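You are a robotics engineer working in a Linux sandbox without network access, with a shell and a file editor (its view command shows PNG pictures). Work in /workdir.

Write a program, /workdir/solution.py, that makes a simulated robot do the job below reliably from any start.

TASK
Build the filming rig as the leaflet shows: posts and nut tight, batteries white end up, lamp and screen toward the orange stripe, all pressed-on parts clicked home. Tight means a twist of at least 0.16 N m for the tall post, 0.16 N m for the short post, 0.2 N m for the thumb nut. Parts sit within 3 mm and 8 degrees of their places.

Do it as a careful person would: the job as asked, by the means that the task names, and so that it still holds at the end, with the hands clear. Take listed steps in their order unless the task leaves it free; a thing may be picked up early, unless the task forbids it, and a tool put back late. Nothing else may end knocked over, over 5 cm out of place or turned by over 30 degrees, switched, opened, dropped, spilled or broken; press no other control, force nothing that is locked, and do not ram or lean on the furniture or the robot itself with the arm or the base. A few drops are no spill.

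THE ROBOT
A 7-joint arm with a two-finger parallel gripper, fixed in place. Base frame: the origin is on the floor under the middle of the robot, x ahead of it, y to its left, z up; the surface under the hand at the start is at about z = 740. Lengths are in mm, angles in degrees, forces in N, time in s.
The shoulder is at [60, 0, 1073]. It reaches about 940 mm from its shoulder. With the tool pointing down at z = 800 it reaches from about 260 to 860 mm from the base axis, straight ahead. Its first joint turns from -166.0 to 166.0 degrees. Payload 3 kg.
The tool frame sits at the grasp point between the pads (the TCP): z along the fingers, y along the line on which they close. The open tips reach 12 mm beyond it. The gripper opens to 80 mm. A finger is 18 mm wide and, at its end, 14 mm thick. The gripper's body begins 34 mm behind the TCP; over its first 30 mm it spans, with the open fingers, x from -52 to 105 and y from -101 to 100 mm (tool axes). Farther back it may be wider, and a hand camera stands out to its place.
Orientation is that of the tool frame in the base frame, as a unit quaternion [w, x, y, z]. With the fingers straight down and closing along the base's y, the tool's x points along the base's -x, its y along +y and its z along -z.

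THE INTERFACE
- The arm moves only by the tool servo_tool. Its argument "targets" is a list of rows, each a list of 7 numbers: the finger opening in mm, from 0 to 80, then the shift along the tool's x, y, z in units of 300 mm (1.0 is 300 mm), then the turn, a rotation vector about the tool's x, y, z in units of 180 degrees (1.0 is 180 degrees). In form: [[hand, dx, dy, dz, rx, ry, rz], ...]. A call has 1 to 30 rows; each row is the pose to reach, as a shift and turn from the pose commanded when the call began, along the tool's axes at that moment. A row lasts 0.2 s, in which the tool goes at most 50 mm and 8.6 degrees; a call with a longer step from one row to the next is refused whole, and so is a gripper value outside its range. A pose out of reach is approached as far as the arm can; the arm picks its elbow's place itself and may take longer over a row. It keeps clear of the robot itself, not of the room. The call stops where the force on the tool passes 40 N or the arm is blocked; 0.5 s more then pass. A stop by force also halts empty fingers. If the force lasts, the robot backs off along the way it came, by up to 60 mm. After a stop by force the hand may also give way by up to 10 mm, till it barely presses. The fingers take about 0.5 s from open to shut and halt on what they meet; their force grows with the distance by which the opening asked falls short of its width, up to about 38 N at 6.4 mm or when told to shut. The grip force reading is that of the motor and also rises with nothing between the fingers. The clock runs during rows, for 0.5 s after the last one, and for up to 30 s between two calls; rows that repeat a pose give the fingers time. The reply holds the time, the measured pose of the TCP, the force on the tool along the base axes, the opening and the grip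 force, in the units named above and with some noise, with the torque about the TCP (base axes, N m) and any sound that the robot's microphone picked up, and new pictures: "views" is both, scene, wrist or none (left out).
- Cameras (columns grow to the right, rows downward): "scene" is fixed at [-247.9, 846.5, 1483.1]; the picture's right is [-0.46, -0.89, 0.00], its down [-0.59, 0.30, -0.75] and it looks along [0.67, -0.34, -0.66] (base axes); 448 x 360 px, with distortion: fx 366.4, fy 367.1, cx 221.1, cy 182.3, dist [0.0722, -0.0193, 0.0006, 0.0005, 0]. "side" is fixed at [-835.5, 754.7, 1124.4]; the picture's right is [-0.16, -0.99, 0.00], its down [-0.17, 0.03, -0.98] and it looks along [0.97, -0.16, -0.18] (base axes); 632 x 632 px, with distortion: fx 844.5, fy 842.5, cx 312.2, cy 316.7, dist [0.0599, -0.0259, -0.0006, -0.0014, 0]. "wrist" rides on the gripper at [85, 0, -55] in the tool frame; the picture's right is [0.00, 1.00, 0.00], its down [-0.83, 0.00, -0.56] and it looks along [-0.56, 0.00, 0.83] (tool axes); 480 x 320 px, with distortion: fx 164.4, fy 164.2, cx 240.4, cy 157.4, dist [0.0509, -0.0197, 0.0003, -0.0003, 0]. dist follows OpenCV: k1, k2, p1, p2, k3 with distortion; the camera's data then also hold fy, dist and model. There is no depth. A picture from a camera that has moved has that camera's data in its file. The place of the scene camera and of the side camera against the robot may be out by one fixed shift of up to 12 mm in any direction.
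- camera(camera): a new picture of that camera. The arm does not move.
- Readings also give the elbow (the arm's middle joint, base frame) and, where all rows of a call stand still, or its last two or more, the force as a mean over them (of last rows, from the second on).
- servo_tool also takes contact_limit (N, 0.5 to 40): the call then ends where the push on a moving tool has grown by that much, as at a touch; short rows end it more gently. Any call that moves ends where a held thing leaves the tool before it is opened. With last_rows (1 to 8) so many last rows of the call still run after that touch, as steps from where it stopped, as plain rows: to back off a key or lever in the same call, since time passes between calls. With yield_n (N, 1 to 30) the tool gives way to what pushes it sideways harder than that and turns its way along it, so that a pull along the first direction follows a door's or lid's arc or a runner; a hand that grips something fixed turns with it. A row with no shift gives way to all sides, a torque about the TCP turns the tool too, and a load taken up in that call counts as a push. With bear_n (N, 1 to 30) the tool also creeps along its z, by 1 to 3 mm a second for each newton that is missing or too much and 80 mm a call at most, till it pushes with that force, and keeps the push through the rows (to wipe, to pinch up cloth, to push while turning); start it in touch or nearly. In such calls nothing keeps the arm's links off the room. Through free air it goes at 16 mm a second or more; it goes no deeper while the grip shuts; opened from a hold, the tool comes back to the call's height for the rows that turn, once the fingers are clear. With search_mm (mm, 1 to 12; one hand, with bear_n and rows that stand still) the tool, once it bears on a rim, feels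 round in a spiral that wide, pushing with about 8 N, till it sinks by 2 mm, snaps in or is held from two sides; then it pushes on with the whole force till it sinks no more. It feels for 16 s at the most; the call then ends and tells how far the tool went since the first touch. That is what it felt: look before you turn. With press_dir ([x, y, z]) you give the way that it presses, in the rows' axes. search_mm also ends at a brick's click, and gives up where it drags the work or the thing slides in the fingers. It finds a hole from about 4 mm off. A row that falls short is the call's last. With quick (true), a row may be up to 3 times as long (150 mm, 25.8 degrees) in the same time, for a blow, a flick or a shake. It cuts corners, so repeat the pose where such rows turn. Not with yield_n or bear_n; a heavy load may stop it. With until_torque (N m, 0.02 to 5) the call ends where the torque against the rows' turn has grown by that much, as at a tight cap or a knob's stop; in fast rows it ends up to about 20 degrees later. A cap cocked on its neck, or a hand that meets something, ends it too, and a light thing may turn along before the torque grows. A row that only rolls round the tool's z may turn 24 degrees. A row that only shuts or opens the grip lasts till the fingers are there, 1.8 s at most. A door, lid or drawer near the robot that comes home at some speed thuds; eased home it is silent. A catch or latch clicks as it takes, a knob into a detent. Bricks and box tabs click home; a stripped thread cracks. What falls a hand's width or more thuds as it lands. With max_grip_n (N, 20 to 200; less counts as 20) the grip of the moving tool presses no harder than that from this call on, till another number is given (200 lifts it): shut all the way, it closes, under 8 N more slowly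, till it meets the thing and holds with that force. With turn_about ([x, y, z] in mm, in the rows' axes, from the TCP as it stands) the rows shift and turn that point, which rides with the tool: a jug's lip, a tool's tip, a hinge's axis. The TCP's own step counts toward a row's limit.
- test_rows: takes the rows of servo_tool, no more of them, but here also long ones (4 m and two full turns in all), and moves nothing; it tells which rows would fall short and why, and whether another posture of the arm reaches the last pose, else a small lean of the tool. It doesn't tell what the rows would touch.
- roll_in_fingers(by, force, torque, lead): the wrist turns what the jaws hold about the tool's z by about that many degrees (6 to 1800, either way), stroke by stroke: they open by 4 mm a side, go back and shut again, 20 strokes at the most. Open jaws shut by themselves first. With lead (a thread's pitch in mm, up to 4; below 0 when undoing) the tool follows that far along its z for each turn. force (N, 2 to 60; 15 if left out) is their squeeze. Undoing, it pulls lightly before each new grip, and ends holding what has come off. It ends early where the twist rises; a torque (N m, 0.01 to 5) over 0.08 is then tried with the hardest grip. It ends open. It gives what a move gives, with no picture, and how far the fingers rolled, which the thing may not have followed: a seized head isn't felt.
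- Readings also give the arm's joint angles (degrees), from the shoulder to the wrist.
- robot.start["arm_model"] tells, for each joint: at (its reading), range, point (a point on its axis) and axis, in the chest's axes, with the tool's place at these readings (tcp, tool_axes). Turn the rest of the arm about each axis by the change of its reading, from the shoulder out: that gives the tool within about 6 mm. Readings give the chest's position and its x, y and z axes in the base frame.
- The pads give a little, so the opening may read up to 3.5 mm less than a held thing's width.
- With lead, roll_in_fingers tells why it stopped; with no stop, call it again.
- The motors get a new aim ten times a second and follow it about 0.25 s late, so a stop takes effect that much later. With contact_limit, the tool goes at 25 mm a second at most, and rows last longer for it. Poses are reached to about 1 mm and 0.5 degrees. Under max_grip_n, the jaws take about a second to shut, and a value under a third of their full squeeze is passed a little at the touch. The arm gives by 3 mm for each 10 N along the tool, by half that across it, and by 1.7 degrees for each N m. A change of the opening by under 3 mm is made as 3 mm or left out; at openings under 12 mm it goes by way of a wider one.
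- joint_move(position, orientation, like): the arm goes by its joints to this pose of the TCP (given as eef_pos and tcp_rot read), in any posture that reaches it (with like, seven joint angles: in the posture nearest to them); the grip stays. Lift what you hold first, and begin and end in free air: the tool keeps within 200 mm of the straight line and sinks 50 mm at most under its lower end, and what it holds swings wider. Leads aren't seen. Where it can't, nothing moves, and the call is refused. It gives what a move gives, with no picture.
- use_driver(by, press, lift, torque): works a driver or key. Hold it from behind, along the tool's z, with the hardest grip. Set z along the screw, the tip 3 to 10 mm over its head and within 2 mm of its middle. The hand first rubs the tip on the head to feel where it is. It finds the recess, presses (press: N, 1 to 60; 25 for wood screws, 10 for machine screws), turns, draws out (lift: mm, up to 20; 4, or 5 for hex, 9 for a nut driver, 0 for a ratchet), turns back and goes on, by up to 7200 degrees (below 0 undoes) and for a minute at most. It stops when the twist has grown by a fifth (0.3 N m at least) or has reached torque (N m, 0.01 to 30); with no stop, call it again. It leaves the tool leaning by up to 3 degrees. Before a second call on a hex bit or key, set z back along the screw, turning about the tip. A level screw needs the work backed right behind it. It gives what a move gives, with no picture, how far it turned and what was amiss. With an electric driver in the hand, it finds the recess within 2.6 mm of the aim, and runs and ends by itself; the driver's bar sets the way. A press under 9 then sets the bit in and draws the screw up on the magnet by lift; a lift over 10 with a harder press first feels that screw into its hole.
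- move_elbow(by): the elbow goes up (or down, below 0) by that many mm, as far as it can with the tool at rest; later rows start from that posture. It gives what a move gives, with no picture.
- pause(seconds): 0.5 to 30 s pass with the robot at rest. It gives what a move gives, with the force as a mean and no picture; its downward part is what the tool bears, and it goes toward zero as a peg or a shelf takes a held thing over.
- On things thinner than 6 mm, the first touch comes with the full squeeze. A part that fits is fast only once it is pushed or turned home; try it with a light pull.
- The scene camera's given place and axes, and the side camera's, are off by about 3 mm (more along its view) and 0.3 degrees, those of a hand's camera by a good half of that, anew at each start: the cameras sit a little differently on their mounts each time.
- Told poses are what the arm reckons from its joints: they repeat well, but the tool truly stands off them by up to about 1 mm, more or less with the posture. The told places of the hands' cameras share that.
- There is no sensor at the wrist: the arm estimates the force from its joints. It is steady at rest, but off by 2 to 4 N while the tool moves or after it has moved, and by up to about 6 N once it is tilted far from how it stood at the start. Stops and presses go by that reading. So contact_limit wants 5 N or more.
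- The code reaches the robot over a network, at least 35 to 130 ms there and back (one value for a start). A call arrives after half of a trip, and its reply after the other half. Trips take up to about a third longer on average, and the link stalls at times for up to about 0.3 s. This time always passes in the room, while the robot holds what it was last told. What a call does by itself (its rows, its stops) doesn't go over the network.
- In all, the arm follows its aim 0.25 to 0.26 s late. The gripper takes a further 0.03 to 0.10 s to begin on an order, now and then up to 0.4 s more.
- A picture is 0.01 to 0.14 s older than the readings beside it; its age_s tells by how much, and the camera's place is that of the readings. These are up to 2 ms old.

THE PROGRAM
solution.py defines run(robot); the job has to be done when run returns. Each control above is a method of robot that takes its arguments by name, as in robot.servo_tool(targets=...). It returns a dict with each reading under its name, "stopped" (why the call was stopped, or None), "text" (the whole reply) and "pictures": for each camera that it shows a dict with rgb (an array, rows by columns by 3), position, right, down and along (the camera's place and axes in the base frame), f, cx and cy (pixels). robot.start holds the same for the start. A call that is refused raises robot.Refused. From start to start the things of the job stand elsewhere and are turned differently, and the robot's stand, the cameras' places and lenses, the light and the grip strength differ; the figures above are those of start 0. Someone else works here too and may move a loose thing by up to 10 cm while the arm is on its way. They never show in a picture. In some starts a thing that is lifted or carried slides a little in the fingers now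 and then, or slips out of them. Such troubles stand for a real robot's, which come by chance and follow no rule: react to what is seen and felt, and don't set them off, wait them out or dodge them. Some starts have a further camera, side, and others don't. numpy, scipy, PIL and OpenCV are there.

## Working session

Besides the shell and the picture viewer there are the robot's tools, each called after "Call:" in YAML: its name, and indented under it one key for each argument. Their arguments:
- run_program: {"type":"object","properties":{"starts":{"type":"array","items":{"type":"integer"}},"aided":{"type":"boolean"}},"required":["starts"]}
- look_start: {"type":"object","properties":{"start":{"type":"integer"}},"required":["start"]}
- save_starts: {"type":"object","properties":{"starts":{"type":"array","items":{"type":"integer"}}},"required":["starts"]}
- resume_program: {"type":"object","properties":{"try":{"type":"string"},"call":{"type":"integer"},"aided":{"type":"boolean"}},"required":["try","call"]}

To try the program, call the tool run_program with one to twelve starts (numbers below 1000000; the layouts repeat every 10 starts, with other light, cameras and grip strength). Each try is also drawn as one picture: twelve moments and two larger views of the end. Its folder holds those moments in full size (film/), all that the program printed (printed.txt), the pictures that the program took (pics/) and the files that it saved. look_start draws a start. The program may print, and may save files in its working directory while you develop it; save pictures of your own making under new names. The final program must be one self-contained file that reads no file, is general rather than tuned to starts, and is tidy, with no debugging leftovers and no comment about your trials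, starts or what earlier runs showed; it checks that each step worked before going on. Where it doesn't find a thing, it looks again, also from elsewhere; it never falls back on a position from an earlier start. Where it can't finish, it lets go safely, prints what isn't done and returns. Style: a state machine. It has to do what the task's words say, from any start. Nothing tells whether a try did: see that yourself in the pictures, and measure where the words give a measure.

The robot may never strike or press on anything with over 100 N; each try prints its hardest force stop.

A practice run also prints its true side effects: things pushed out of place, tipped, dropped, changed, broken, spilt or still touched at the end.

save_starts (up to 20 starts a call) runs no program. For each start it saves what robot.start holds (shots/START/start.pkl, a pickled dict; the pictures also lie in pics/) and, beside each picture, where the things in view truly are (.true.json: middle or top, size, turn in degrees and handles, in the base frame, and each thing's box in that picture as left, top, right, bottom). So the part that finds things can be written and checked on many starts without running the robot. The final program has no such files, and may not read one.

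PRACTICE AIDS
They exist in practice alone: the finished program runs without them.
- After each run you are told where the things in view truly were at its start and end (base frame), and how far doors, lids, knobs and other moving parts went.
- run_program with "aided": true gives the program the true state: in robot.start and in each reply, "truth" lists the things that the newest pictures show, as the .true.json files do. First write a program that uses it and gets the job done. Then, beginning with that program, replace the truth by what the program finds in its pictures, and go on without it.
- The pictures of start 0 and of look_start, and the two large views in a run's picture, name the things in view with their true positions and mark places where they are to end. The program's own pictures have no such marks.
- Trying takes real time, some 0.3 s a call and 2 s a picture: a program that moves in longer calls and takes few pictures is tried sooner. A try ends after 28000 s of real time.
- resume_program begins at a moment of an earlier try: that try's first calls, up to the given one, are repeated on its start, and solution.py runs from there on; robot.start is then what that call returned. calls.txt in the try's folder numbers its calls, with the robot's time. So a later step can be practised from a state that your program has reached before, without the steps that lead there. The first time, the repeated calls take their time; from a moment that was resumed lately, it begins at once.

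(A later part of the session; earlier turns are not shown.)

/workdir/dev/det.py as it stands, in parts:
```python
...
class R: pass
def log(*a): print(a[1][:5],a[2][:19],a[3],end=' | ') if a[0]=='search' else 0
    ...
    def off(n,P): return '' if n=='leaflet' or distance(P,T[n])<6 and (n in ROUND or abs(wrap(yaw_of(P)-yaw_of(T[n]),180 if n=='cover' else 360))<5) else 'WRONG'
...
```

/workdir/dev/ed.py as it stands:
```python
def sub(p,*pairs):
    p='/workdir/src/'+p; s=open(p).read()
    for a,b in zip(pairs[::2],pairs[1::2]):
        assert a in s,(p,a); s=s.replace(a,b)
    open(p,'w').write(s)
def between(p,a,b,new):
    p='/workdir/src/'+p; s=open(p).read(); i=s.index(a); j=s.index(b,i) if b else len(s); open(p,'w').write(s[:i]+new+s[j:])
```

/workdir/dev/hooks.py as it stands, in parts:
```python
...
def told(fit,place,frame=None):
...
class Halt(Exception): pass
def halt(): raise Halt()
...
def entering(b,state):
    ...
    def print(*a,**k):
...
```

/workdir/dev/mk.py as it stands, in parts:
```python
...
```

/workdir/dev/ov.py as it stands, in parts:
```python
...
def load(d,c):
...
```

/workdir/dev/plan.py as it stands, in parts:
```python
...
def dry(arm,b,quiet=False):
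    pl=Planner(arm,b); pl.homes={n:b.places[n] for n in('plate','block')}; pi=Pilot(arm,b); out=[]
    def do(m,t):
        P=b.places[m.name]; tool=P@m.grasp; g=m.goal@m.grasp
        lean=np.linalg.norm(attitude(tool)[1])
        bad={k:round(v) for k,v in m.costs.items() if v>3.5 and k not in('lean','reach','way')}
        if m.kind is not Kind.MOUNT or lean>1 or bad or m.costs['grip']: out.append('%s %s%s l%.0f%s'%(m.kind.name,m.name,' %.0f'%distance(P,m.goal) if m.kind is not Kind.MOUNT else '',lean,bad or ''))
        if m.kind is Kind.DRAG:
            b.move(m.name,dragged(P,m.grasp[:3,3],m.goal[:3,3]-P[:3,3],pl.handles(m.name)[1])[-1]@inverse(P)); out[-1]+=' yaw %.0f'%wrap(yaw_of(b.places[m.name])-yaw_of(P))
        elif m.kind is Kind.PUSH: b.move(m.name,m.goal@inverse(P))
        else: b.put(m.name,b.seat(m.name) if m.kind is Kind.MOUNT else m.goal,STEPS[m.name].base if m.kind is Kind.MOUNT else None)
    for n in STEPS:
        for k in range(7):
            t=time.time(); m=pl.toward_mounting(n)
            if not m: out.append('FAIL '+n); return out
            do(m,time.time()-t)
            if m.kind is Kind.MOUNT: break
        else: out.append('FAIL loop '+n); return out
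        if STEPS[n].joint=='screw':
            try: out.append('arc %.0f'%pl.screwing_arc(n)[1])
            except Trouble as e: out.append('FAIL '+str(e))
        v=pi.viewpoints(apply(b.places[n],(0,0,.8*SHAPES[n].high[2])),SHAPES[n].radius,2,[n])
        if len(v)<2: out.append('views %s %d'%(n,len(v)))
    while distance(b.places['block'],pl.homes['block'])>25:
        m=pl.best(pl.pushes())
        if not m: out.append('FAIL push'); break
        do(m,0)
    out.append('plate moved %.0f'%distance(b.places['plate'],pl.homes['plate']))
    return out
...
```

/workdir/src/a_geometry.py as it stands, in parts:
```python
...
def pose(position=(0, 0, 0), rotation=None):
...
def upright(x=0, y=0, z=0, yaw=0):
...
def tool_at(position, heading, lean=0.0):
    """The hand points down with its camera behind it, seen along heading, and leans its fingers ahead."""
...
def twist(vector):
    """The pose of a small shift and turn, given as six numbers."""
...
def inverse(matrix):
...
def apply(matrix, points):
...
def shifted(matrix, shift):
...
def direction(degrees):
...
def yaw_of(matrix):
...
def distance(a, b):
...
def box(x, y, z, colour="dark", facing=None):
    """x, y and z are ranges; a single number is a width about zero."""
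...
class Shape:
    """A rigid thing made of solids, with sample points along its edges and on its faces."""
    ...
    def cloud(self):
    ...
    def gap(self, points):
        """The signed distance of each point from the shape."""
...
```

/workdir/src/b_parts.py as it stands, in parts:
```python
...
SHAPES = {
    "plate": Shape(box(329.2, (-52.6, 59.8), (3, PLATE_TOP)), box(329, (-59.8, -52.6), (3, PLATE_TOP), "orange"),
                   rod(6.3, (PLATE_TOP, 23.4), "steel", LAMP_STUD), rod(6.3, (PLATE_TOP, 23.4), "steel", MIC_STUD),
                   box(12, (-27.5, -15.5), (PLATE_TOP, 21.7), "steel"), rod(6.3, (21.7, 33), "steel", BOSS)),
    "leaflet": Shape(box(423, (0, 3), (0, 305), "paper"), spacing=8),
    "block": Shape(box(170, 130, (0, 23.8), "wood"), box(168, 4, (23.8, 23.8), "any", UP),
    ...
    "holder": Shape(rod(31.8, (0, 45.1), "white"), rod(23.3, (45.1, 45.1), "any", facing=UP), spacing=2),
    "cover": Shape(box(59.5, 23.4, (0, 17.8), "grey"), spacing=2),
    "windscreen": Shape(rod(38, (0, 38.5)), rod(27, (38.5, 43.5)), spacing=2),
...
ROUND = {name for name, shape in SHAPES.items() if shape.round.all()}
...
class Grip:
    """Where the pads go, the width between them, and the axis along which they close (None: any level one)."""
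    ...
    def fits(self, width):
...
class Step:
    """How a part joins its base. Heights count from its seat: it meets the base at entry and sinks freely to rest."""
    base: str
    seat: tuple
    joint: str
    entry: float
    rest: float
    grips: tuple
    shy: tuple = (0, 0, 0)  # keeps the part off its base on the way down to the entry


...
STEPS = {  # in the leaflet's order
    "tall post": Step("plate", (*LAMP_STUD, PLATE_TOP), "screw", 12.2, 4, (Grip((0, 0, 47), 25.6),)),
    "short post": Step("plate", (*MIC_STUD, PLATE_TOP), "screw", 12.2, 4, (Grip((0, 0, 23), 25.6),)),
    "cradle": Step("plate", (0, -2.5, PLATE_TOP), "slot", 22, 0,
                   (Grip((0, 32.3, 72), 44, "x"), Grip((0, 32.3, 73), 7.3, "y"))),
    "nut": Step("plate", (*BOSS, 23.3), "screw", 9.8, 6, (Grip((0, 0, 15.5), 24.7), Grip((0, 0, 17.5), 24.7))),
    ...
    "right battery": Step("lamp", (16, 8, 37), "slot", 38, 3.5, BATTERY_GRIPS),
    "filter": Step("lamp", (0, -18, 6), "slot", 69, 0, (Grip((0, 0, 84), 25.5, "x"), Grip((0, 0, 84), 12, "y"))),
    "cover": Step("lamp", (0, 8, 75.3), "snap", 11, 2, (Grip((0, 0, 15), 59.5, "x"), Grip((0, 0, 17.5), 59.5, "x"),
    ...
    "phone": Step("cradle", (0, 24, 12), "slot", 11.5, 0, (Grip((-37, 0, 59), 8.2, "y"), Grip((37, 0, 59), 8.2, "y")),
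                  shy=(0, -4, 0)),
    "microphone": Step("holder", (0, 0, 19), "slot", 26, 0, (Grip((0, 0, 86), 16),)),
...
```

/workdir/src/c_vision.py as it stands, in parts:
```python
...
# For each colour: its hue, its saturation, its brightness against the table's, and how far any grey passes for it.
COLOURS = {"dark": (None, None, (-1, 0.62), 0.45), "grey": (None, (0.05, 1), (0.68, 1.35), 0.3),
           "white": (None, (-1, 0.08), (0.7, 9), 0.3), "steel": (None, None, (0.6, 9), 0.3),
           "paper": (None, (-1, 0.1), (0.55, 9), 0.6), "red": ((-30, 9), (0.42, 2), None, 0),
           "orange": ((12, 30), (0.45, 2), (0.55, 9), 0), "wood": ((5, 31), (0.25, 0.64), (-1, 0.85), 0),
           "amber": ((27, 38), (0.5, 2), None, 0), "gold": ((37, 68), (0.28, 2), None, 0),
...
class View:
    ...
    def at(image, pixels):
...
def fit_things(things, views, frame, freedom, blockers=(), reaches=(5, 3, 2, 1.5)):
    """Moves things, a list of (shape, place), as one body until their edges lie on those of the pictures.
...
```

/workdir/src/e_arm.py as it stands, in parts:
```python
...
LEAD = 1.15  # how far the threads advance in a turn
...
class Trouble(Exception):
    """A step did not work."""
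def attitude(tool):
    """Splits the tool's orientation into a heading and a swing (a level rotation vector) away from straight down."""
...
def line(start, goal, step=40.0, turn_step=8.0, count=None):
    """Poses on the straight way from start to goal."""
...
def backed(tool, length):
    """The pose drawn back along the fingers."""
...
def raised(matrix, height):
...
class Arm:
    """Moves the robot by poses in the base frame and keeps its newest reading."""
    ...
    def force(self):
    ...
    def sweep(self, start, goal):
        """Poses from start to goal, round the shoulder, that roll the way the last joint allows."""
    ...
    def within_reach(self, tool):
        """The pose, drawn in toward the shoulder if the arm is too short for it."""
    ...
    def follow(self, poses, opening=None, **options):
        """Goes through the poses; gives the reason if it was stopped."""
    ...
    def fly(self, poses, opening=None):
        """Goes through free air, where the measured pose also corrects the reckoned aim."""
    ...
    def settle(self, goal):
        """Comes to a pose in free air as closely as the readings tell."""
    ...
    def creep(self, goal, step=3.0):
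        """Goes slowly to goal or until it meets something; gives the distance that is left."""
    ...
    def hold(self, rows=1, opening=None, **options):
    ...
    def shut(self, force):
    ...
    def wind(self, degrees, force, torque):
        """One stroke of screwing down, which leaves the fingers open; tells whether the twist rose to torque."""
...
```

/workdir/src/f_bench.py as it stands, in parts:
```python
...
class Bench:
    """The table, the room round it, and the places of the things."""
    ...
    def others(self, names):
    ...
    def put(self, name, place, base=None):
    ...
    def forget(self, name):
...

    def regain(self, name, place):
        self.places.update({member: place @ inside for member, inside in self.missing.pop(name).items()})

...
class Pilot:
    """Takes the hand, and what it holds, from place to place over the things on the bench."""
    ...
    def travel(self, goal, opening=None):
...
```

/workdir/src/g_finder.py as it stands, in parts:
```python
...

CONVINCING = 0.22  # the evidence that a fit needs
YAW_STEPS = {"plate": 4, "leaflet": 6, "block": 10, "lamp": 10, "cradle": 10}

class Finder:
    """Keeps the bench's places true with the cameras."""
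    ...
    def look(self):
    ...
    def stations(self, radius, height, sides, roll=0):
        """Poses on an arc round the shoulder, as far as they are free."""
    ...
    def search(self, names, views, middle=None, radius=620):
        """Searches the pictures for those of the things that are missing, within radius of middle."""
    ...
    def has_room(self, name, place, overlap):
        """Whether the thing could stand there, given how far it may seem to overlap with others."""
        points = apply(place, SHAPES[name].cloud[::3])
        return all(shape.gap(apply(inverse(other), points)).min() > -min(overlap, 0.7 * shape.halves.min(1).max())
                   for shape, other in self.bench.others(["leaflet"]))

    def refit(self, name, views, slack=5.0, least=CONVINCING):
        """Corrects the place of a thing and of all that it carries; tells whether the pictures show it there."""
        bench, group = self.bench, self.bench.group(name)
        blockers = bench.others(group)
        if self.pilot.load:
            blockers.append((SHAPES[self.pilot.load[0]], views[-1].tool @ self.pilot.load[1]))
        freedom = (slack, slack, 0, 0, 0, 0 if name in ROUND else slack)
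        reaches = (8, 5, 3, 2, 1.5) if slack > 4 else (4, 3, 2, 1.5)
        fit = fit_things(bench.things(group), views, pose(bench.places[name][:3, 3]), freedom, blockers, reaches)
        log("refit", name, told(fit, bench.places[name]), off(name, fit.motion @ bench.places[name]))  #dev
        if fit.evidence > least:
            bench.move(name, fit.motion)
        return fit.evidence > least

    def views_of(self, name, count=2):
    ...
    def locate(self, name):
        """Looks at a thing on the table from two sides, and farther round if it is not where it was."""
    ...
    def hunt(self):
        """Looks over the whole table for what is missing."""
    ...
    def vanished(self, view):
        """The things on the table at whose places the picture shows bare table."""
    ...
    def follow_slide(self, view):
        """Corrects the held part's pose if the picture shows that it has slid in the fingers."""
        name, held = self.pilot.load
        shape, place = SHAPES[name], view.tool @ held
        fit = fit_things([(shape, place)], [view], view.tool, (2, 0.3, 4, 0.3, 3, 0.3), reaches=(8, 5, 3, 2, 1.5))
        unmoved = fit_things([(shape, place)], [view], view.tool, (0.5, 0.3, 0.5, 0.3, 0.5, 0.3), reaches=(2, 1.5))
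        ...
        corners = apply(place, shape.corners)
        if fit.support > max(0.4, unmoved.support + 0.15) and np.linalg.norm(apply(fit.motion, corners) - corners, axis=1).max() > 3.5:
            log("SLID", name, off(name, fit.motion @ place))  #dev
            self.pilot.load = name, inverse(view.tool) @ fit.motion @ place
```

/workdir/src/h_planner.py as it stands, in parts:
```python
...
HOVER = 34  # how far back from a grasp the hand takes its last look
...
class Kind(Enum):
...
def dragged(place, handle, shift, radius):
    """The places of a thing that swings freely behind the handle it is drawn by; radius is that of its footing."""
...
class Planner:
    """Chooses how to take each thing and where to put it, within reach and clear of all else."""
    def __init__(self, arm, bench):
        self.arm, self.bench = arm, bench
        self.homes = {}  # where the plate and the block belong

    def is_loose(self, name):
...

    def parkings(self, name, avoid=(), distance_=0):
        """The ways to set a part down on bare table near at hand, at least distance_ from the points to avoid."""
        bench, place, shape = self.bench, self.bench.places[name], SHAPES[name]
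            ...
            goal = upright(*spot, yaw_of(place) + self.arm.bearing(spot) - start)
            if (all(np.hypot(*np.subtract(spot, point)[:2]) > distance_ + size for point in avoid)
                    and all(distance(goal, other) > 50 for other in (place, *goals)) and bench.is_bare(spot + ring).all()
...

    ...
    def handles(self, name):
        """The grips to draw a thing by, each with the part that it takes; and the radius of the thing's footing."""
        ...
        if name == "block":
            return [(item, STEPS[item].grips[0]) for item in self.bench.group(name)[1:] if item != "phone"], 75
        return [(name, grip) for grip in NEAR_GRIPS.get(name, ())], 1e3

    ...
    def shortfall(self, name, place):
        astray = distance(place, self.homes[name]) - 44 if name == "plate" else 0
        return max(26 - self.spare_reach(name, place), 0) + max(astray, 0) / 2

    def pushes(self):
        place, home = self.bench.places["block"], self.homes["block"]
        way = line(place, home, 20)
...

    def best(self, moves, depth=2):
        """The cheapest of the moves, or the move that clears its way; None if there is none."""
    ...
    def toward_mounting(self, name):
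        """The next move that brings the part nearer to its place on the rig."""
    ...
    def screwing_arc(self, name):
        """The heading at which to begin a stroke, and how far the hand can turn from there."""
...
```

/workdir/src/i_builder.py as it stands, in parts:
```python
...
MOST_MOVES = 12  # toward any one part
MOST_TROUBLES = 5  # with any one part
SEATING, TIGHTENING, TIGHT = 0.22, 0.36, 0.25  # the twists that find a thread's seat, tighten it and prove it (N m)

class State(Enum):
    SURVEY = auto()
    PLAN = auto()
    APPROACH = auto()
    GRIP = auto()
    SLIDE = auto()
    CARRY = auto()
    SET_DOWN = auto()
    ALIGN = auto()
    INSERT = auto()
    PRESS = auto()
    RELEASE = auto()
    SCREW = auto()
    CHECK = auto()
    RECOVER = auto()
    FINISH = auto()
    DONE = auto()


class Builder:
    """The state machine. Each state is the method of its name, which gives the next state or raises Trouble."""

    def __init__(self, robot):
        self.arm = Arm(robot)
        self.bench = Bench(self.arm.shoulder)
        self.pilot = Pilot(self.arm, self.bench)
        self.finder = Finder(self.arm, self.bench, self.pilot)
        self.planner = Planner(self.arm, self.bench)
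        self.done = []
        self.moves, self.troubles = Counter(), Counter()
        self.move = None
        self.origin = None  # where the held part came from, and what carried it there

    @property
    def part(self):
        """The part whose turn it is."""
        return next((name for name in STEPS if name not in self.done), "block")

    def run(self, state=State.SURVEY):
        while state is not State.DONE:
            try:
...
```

```bash
cd /workdir; export OMP_NUM_THREADS=1 OPENBLAS_NUM_THREADS=1; cat > /tmp/e.py <<'E'
exec(open('/workdir/dev/ed.py').read())
sub('b_parts.py','''Shape(box(59.5, 23.4, (0, 17.8), "grey"), spacing=2),''','''Shape(box(59.5, 23.4, (0, 14.6), "any"), box(59.5, 23.4, (14.6, 17.8), "grey"), spacing=2),''',
'''    shy: tuple = (0, 0, 0)  # keeps the part off its base on the way down to the entry
''','''    shy: float = 0  # keeps the part this far in front of its base on the way down to the entry
    pecks: tuple = ()  # where to try a part that would jam if it were rubbed round to find its way in
''','shy=(0, -4, 0)),','shy=4, pecks=((0, 1), (0, 2), (0, -1))),',
'''Step("lamp", (0, -18, 6), "slot", 69, 0, (Grip((0, 0, 84), 25.5, "x"), Grip((0, 0, 84), 12, "y"))),''',
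'''Step("lamp", (0, -17.6, 6), "slot", 63, 0, (Grip((0, 0, 84), 25.5, "x"), Grip((0, 0, 84), 12, "y")),
                   shy=2.5, pecks=((0, 1), (1, 0.6), (-1, 0.6), (2, 0.6), (-2, 0.6), (0, 2))),''',
'''LOOSE = ''','''IN_SLOTS = ("filter", "phone")  # these can slide along their slots in the block
LOOSE = ''')
sub('c_vision.py','"grey": (None, (0.05, 1), (0.68, 1.35), 0.3)','"grey": (None, (0.03, 1), (0.62, 1.55), 0.3)','(0.25, 0.64), (-1, 0.85), 0)','(0.22, 0.64), (-1, 1.25), 0)')
sub('g_finder.py','''CONVINCING = 0.22  # the evidence that a fit needs
''','''CONVINCING, FAINT = 0.22, 0.13  # the evidence needed for a thing at a new place, and at its known place
''','''        points = apply(place, SHAPES[name].cloud[::3])
        return all(shape.gap(apply(inverse(other), points)).min() > -min(overlap, 0.7 * shape.halves.min(1).max())
                   for shape, other in self.bench.others(["leaflet"]))
''','''        points = apply(place, SHAPES[name].cloud[::3])
        return all(shape.gap(apply(inverse(other), points)).min() > -min(overlap, 0.7 * shape.halves.min(1).max())
                   for shape, other in self.bench.others(["leaflet"]) if shape.radius > 0.55 * SHAPES[name].radius)
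''','def refit(self, name, views, slack=5.0, least=CONVINCING):','def refit(self, name, views, slack=5.0):',
'''        freedom = (slack, slack, 0, 0, 0, 0 if name in ROUND else slack)
''','''        freedom = (slack, 0, 0, 0, 0, 0) if name in IN_SLOTS else (slack, slack, 0, 0, 0, 0 if name in ROUND else slack)
''','''views, pose(bench.places[name][:3, 3]), freedom, blockers, reaches)''','''views, bench.places[name], freedom, blockers, reaches)''',
'''        if fit.evidence > least:
            bench.move(name, fit.motion)
        return fit.evidence > least
''','''        if fit.evidence > FAINT:
            bench.move(name, fit.motion)
        return fit.evidence > FAINT
''','.max() > 3.5:','.max() > 2:')
sub('h_planner.py','''        self.homes = {}  # where the plate and the block belong
''','''        self.drawn = {name: np.eye(4) for name in LOOSE}  # how far each thing has been slid, in its own frame

    def home(self, name):
        """Where a thing would stand if the robot had not slid it."""
        return self.bench.places[name] @ inverse(self.drawn[name])
''','if item != "phone"], 75','if item not in IN_SLOTS], 75','self.homes[name]','self.home(name)','self.homes["block"]','self.home("block")',
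'distance_=0):','margin=0):','at least distance_ from','at least margin from','> distance_ + size','> margin + size')
between('i_builder.py','class State(Enum):',None,'''class State(Enum):
    SURVEY = auto()
    PLAN = auto()
    APPROACH = auto()
    GRIP = auto()
    SLIDE = auto()
    CARRY = auto()
    SET_DOWN = auto()
    ALIGN = auto()
    INSERT = auto()
    PRESS = auto()
    RELEASE = auto()
    SCREW = auto()
    CHECK = auto()
    RECOVER = auto()
    PUT_BACK = auto()
    FINISH = auto()
    DONE = auto()


class Builder:
    """The state machine. Each state is the method of its name, which gives the next state or raises Trouble."""

    def __init__(self, robot):
        self.arm = Arm(robot)
        self.bench = Bench(self.arm.shoulder)
        self.pilot = Pilot(self.arm, self.bench)
        self.finder = Finder(self.arm, self.bench, self.pilot)
        self.planner = Planner(self.arm, self.bench)
        self.done = []
        self.moves, self.troubles = Counter(), Counter()
        self.move = None
        self.origin = None  # where the held part came from, and what carried it there

    @property
    def part(self):
        """The part whose turn it is."""
        return next((name for name in STEPS if name not in self.done), "block")

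    def run(self, state=State.SURVEY):
        while state is not State.DONE:
            try:
                entering(self, state)  #dev
                state = getattr(self, state.name.lower())()
            except (Trouble, self.arm.robot.Refused) as trouble:
                print(f"{self.part}, {state.name.lower()}: {trouble}")
                self.troubles[self.part] += 1
                state = State.DONE if state is State.FINISH else State.RECOVER

    def survey(self):
        self.finder.survey()
        return State.PLAN

    def plan(self):
        bench, planner = self.bench, self.planner
        if bench.missing:
            self.finder.hunt()
        if any(name not in bench.places for name in ("plate", "leaflet", self.part)):
            raise Trouble("not found: " + ", ".join(bench.missing))
        if self.part in STEPS:
            self.move = planner.toward_mounting(self.part)
        elif distance(bench.places["block"], planner.home("block")) > 25:
            self.move = planner.best(planner.pushes())
        else:
            return State.FINISH
        self.moves[self.part] += 1
        if not self.move or self.moves[self.part] > MOST_MOVES:
            raise Trouble("no way to go on was found")
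        log("MOVE", self.move.kind.name, self.move.name, self.move.grip.point, "lean %.0f" % np.linalg.norm(attitude(self.move.grasp)[1]), {k: round(float(v)) for k, v in self.move.costs.items() if v > 2})  #dev
        return State.APPROACH

    def approach(self):
        """Comes to the thing and makes sure that it, and all else in sight, still stands where it did."""
        move, bench, finder = self.move, self.bench, self.finder
        before, root = bench.places[move.name], bench.root(move.name)
        self.pilot.travel(backed(before @ move.grasp, HOVER), move.grip.opening)
        view = finder.look()
        astray = set(finder.vanished(view))
        if not finder.refit(root, [view]) or distance(before, bench.places[move.name]) > 8:
            astray.add(root)
        elif move.name in IN_SLOTS:
            finder.refit(move.name, [view], 3)
        for name in astray:
            finder.locate(name)
        return State.PLAN if astray else State.GRIP

    def grip(self):
        arm, move = self.arm, self.move
        tool = self.bench.places[move.name] @ move.grasp
        arm.settle(backed(tool, HOVER - 6))
        if arm.creep(tool, 4) > 3:
            raise Trouble(f"the fingers met something on their way to the {move.name}")
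        if move.kind is not Kind.PUSH:
            arm.shut(move.grip.force)
            log("gripped", arm.width, (inverse(tool) @ arm.tool)[:3, 3].round(1), arm.force.round())  #dev
            if not move.grip.fits(arm.width):
                raise Trouble(f"the fingers did not get the {move.name}")
        return State.SLIDE if move.kind in (Kind.DRAG, Kind.PUSH) else State.CARRY

    def slide(self):
        """Draws or pushes a thing over the table, and looks where it came to stand."""
        arm, bench, move = self.arm, self.bench, self.move
        place, start = bench.places[move.name], arm.tool
        lift = 2.0 if move.name in STEPS else 0.0
        stopped = arm.follow([raised(arm.aim, lift), *line(raised(arm.aim, lift), raised(move.goal @ move.grasp, lift), 6, 2)])
        log("slid", stopped, arm.force.round(), arm.width)  #dev
        shift = (arm.tool[:3, 3] - start[:3, 3]) * (1, 1, 0)
        arm.follow([raised(arm.aim if move.kind is Kind.PUSH else arm.tool, -lift)])
        if move.kind is Kind.DRAG:
            reached = dragged(place, move.grasp[:3, 3], shift, self.planner.handles(move.name)[1])[-1]
        else:
            reached = shifted(move.goal, place[:3, 3] + shift - move.goal[:3, 3])
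        bench.move(move.name, reached @ inverse(place))
        self.let_go()
        self.finder.locate(move.name)
        self.planner.drawn[move.name] = self.planner.drawn[move.name] @ inverse(place) @ bench.places.get(move.name, reached)
        return State.PLAN

    def carry(self):
        arm, bench, move = self.arm, self.bench, self.move
        place = bench.places[move.name]
        slip = (inverse(place @ move.grasp) @ arm.tool)[:3, 3] * (1, 0, 1)
        self.origin = place, bench.bases.get(move.name)
        self.pilot.load = move.name, shifted(inverse(move.grasp), -slip)
        bench.forget(move.name)
        self.rise(30)
        self.check_hold()
        self.pilot.travel(self.tool_for(self.hover if move.kind is Kind.MOUNT else raised(move.goal, 14)))
        self.check_hold()
        return State.ALIGN if move.kind is Kind.MOUNT else State.SET_DOWN

    @property
    def hover(self):
        """The place over its seat at which a part is looked at."""
        step = STEPS[self.move.name]
        return self.move.goal @ pose((0, -step.shy, step.entry + 14))

    def tool_for(self, place):
        return place @ inverse(self.pilot.load[1])

    def check_hold(self):
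        if not self.move.grip.fits(self.arm.width):
            log("LOST", self.move.name, self.arm.width, self.arm.tool[:3, 3].round(), self.arm.reading.get("heard"))  #dev
            raise Trouble(f"the {self.move.name} left the fingers")

    def rise(self, height):
        self.arm.fly([self.arm.within_reach(tool) for tool in line(self.arm.aim, raised(self.arm.aim, height), 5)])

    def let_go(self):
        self.arm.hold(1, self.move.grip.opening)
        self.pilot.load = None
        self.arm.fly([self.arm.within_reach(tool) for tool in line(self.arm.aim, backed(self.arm.aim, HOVER), 10)])

    def lower(self, place, pecks=()):
        """Lowers the held part to a place, feeling for the way in if need be; tells whether it got there."""
        arm, goal = self.arm, self.tool_for(place)

        def sinks():
            arm.creep(raised(arm.aim, min(goal[2, 3] - arm.aim[2, 3], 0)), 2.5)
            log("lowered", (inverse(place) @ arm.tool @ self.pilot.load[1])[:3, 3].round(1), arm.force.round())  #dev
            self.check_hold()
            return arm.tool[2, 3] - goal[2, 3] < 5.5

        if sinks():
            return True
        for peck in pecks:
            arm.follow([raised(arm.tool, 2.5)])
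            arm.follow([self.tool_for(place @ pose((*peck, arm.aim[2, 3] - goal[2, 3])))] * 2)
            if sinks():
                return True
        for width in () if pecks else (3, 5):
            arm.search(width)
            if sinks():
                return True
        return False

    def set_down(self):
        name, goal = self.move.name, self.move.goal
        self.finder.follow_slide(self.finder.look())
        self.arm.settle(self.tool_for(raised(goal, 7)))
        self.arm.creep(self.tool_for(raised(goal, -0.5)), 1.5)
        self.check_hold()
        self.bench.put(name, goal)
        self.let_go()
        return State.PLAN

    def align(self):
        """Over its seat, finds how the part lies in the fingers and where its base stands."""
        bench, move = self.bench, self.move
        base, view = STEPS[move.name].base, self.finder.look()
        self.finder.follow_slide(view)
        before = bench.places[base]
        if not self.finder.refit("plate", [view], 2):
            raise Trouble("the rig is not where it was")
        if base not in ROUND and base != "plate":
            self.finder.refit(base, [view], 0.7)
        move.goal = bench.places[base] @ inverse(before) @ move.goal
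        return State.INSERT

    def insert(self):
        arm, move, step = self.arm, self.move, STEPS[self.move.name]
        for shy in sorted({step.shy, 0}, reverse=True):
            arm.settle(self.tool_for(move.goal @ pose((0, -shy, step.entry + 3))))
        if not self.lower(raised(move.goal, step.rest - 1), step.pecks):
            raise Trouble(f"the {move.name} did not go in")
        if move.name == "phone":
            error = (inverse(move.goal) @ arm.tool @ self.pilot.load[1])[0, 3]
            arm.follow([shifted(arm.aim, -error * move.goal[:3, 0])] * 2)
        return State.PRESS if step.joint == "snap" else State.RELEASE

    def press(self):
        """Presses the part home; where it does not click, presses again a little to each side."""
        arm, snaps, seated = self.arm, self.arm.snaps, self.tool_for(self.move.goal)
        sunk = raised(arm.aim, seated[2, 3] - arm.aim[2, 3])
        for spot in (sunk, seated, *(shifted(seated, 1.6 * direction(side)) for side in range(0, 360, 60))):
            arm.follow(line(arm.aim, raised(spot, arm.aim[2, 3] - spot[2, 3]), 1))
            for depth in np.arange(3, 18, 2.0):
                arm.follow(line(arm.aim, raised(spot, -depth), 2))
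                if arm.snaps > snaps or arm.force[2] > 26:
                    break
            log("pressed", depth, (inverse(self.move.goal) @ arm.tool @ self.pilot.load[1])[:3, 3].round(1), arm.force.round(), arm.reading.get("heard"))  #dev
            arm.follow([raised(arm.aim, arm.tool[2, 3] - arm.aim[2, 3])])
            if arm.snaps > snaps:
                return State.RELEASE
            arm.follow([raised(arm.aim, 1.5)])
        raise Trouble(f"the {self.move.name} did not click")

    def release(self):
        name, step = self.move.name, STEPS[self.move.name]
        self.bench.put(name, self.bench.seat(name), step.base)
        if step.joint == "screw":
            self.arm.hold(1, self.move.grip.opening)
            self.pilot.load = None
            return State.SCREW
        self.let_go()
        return State.CHECK

    def screw(self):
        """Winds the part down stroke by stroke, until it stands up to a firm twist."""
        arm, name, step = self.arm, self.move.name, STEPS[self.move.name]
        grip, (heading, arc) = step.grips[0], self.planner.screwing_arc(name)
        point, turned, tight = apply(self.bench.seat(name), grip.point), 0, False
        if arm.tool[2, 2] > -0.998 or not 0 <= (heading - attitude(arm.tool)[0]) % 360 <= arc:
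            self.let_go()
            self.pilot.travel(tool_at(point + HOVER * Z, heading), grip.opening)
            arm.settle(tool_at(point + HOVER * Z, heading))
            if arm.creep(tool_at(point + step.rest * Z, heading)) > 3:
                raise Trouble(f"the fingers met something on their way to the {name}")

        def stroke(degrees, force, torque):
            height = max(step.rest - turned * LEAD / 360, 0.5)
            arm.fly(arm.sweep(arm.aim, tool_at(point + height * Z, heading)), grip.opening)
            rose = arm.wind(min(degrees, arc), force, torque)
            log("wound", round(turned), torque, arm.reading["fingers rolled"], rose) if rose or force > 30 else 0  #dev
            return rose

        while not tight:
            if turned > 360 * (step.rest + 4) / LEAD:
                raise Trouble(f"the {name} does not get tight")
            seated = stroke(arc, 30, SEATING)
            turned += arm.reading["fingers rolled"] + 20 * seated
            if seated or turned > 360 * (step.rest + 1) / LEAD:
                stroke(50, 60, TIGHTENING)
                stroke(50, 60, TIGHTENING)
                tight = stroke(30, 60, TIGHT)
        self.let_go()
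        return State.CHECK

    def check(self):
        """Looks whether the part sits in its seat."""
        bench, name = self.bench, self.move.name
        views = self.finder.views_of(name)
        self.finder.refit("plate", views, 2)
        seat = bench.seat(name)
        fit = fit_things([(SHAPES[name], seat)], views, seat, (1.5, 1.5, 3, 0, 0, 0 if name in ROUND else 4), bench.others([name]))
        log("CHECK", name, told(fit, seat, seat), off(name, fit.motion @ seat))  #dev
        error = inverse(seat) @ fit.motion @ seat
        if fit.evidence < FAINT:
            halt()  #dev
            bench.mislay(name)
            raise Trouble(f"the {name} is not in its seat")
        if STEPS[name].joint == "slot" and (error[2, 3] > 4 or name == "phone" and abs(error[0, 3]) > 2):
            bench.put(name, fit.motion @ seat, STEPS[name].base)
            raise Trouble(f"the {name} sits off its place")
        if name not in ROUND:
            bench.put(name, seat @ upright(*error[:2, 3], 0, yaw_of(error)), STEPS[name].base)
        self.done.append(name)
        return State.PLAN

    def recover(self):
        """After a trouble: tries a held part again or puts it back; else frees the hand and looks anew."""
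        arm, bench, move, troubles = self.arm, self.bench, self.move, self.troubles[self.part]
        arm.aim = arm.tool
        if self.pilot.load and move.grip.fits(arm.width):
            if troubles > MOST_TROUBLES + 1:
                return State.FINISH
            if troubles % 2 == 0 or move.kind is not Kind.MOUNT:
                return State.PUT_BACK
            self.rise(20)
            self.pilot.travel(self.tool_for(self.hover))
            return State.ALIGN
        if self.pilot.load:
            bench.mislay(move.name)
            self.finder.look()  #dev
            halt()  #dev
        if troubles > MOST_TROUBLES:
            return State.FINISH
        if "plate" not in bench.places and not self.done:
            return State.SURVEY
        if move:
            self.let_go()
            for name in {"plate", bench.root(move.name)} & set(bench.places):
                self.finder.locate(name)
        return State.PLAN

    def put_back(self):
        """Returns the held part to where it came from, so that it can be taken anew."""
        name, (place, base) = self.move.name, self.origin
        entry = 18 if base == "block" else STEPS[name].entry if base else 0
        self.rise(20)
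        self.pilot.travel(self.tool_for(raised(place, entry + 14)))
        self.finder.follow_slide(self.finder.look())
        self.arm.settle(self.tool_for(raised(place, entry + 5)))
        if not self.lower(raised(place, -0.5)):
            raise Trouble(f"the {name} did not go back")
        self.bench.put(name, place, base)
        self.let_go()
        return State.FINISH if self.troubles[self.part] > MOST_TROUBLES else State.PLAN

    def finish(self):
        self.pilot.travel(self.finder.stations(520, 340, (0, 10, -10))[0], 80)
        left = [name for name in STEPS if name not in self.done]
        print("Not done: " + ", ".join(left) if left else "The rig is built.")
        return State.DONE


def run(robot):
    Builder(robot).run()
''')
sub('f_bench.py','''    def regain(self''','''    def mislay(self, name):
        self.forget(name)
        self.missing[name] = {name: np.eye(4)}

    def regain(self''')
E
python3 /tmp/e.py; sed -i "s/pl.homes={n:b.places\[n\] for n in('plate','block')}; //; s/pl.homes\['block'\]/pl.home('block')/; s/pl.homes\['plate'\]/pl.home('plate')/" dev/plan.py
python3 - <<'E'
s=open('/workdir/dev/plan.py').read()
s=s.replace("        else: b.put(m.name","        if m.kind in(Kind.DRAG,Kind.PUSH): pl.drawn[m.name]=pl.drawn[m.name]@inverse(P)@b.places[m.name]\n        else: b.put(m.name")
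open('/workdir/dev/plan.py','w').write(s)
E
(python3 dev/plan.py 20 21 22 23 24 > /tmp/a.txt &  python3 dev/plan.py 25 26 27 28 29 > /tmp/b.txt; wait); cat /tmp/a.txt /tmp/b.txt;(python3 dev/det.py 20 21 22 23 24 > /tmp/a.txt &  python3 dev/det.py 25 26 27 28 29 > /tmp/b.txt; wait); cat /tmp/a.txt /tmp/b.txt | grep -o '\(block\|cover\|[a-z ]*[0-9:. ]*WRONG\)[^|]*' | tr '\n' ';'
```

```text
20 MOUNT tall post l8; arc 150; arc 150; MOUNT cradle l30; arc 57; DRAG lamp 115 l30 yaw -0; DRAG block 65 l0{'spin': 10} yaw 15; MOUNT left battery l0{'lamp': 4}; MOUNT right battery l0{'lamp': 4}; MOUNT filter l0{'itself': 4}; MOUNT cover l0; PUSH block 56 l0; plate moved 0 23s
21 DRAG plate 65 l30{'itself': 4, 'spin': 8} yaw 12; arc 150; arc 150; MOUNT cradle l15; arc 63; DRAG lamp 125 l30{'tall post': 8} yaw -0; PARK windscreen 124 l0; DRAG block 95 l8 yaw 1; MOUNT left battery l0{'lamp': 4}; MOUNT right battery l0{'lamp': 4}; MOUNT filter l0{'itself': 4}; MOUNT cover l0; PUSH block 95 l0; plate moved 43 37s
22 MOUNT tall post l30; arc 150; arc 150; arc 60; PARK cover 173 l22{'table': 6}; DRAG lamp 105 l15{'tall post': 6} yaw -0; DRAG block 55 l8 yaw -0; MOUNT left battery l0{'lamp': 4}; MOUNT right battery l0{'lamp': 4}; MOUNT filter l0{'itself': 4}; MOUNT cover l0; PUSH block 55 l0; plate moved 0 31s
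23 arc 150; arc 150; MOUNT cradle l22; arc 57; DRAG lamp 115 l22 yaw 0; DRAG block 105 l8{'windscreen': 5, 'spin': 14} yaw 21; MOUNT left battery l0{'lamp': 4}; MOUNT right battery l0{'lamp': 4}; MOUNT filter l0{'itself': 4}; MOUNT cover l0; PUSH block 96 l0; plate moved 0 25s
24 PARK cover 137 l0; MOUNT tall post l30; arc 150; arc 144; arc 54; DRAG lamp 115 l30 yaw 0; DRAG block 65 l8 yaw 3; MOUNT left battery l0{'lamp': 4}; MOUNT right battery l0{'lamp': 4}; MOUNT filter l0{'itself': 4}; MOUNT cover l0; PUSH block 65 l0; plate moved 0 25s
25 DRAG plate 35 l8 yaw 2; arc 150; arc 150; MOUNT cradle l30; arc 66; DRAG lamp 105 l22 yaw -0; DRAG block 85 l8 yaw -0; MOUNT left battery l0{'lamp': 4}; MOUNT right battery l0{'lamp': 4}; MOUNT filter l0{'itself': 4}; MOUNT cover l0; PUSH block 85 l0; plate moved 34 32s
26 DRAG plate 45 l15{'spin': 4} yaw 6; arc 150; arc 138; arc 54; DRAG lamp 85 l15 yaw -0; PARK windscreen 116 l0; DRAG block 65 l8 yaw 1; MOUNT left battery l0{'lamp': 4}; MOUNT right battery l0{'lamp': 4}; MOUNT filter l0{'itself': 4}; MOUNT cover l0; PUSH block 65 l0; plate moved 38 40s
27 arc 150; MOUNT short post l15; arc 150; arc 69; MOUNT left battery l0{'lamp': 4}; MOUNT right battery l0{'lamp': 4}; MOUNT filter l0{'itself': 4}; MOUNT cover l0; plate moved 0 15s
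28 arc 150; arc 150; DRAG cradle 125 l30{'table': 7} yaw 0; arc 54; DRAG lamp 85 l30 yaw 0; PARK windscreen 114 l0; DRAG block 75 l8 yaw -2; MOUNT left battery l0{'lamp': 4}; MOUNT right battery l0{'lamp': 4}; MOUNT filter l0{'itself': 4}; MOUNT cover l0; PUSH block 75 l0; plate moved 0 30s
29 DRAG plate 55 l22{'itself': 4, 'spin': 6} yaw 9; MOUNT tall post l8; arc 150; arc 150; MOUNT cradle l30; arc 54; DRAG lamp 105 l38{'itself': 4} yaw 0; DRAG block 75 l0{'spin': 12} yaw 17; MOUNT left battery l0{'lamp': 4}; MOUNT right battery l0{'lamp': 4}; MOUNT filter l0{'itself': 4}; MOUNT cover l0; PUSH block 64 l0; plate moved 41 28s
block 0.46:0.15 0.46 0.01  ;cover 0.54:0.54 0.54 0.00  ;block 0.53:0.14 0.53 0.04  ;cover 0.77:0.77 0.75 0.36  ;block 0.52:0.18 0.52 0.00  ;cover 0.61:0.61 0.60 0.26  ;block 0.45:0.13 0.00 0.03  ;cover 0.74:0.74 0.73 0.30  ;block 0.46:0.17 0.46 0.01  ;cover 0.62:0.62 0.62 0.21  ;block 0.50:0.14 0.50 0.04  ;cover 0.71:0.71 0.71 0.38  ;block 0.44:0.09 0.01 0.44  ;cover 0.50:0.50 0.50 0.18  ;block 0.51:0.19 0.51 0.04  ;cover 0.64:0.64 0.64 0.46  ; winds 0.18:0.00 0.00 0.11 WRONG ;block 0.53:0.18 0.53 0.00  ;cover 0.75:0.75 0.75 0.14  ;block 0.46:0.14 0.46 0.04  ;cover 0.69:0.68 0.69 0.29  ;
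```

```bash
cd /workdir; python3 dev/mk.py dev; cat > dev/sum.py <<'E'
# summary of the notable lines of runs: python3 dev/sum.py 034
import sys,glob,re
for d in sorted(glob.glob('/workdir/runs/%s_start*'%sys.argv[1])):
    out=[]; last=''; part=''
    try: L=open(d+'/log.txt').read().split('\n')
    except OSError: print(d,'no log'); continue
    for i,l in enumerate(L):
        w=l.split(' ')
        if len(w)<2: continue
        k=w[1]
        if k=='MOVE': part=' '.join(w[2:5]).split('(')[0]
        if k in('PRINT','SLID','LOST','bare') or 'HEARD' in l and 'snap' not in l: out.append(l[:110])
        elif k=='lowered' and last=='lowered': out.append('%s %s again %s'%(w[0],part,' '.join(w[2:])))
        elif k=='pressed' and 'snap' not in l: out.append('%s %s no click %s'%(w[0],part,' '.join(w[2:])))
        elif k=='search' and int(w[0][1:])>45: out.append(l[:100])
        elif k in('refit','CHECK','held'):
            m=re.search(r'ERR\((\S+) (\S+) (-?[\d.]+)',l)
            if m and (max(abs(float(m[1])),abs(float(m[2])))>2.6 or abs(float(m[3]))>2.6): out.append(l[:120])
        last=k
    print('---',d.split('/')[-1],[l for l in L if '==' in l][-1:]); print('\n'.join(out))
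E
```

```text
(no output)
```

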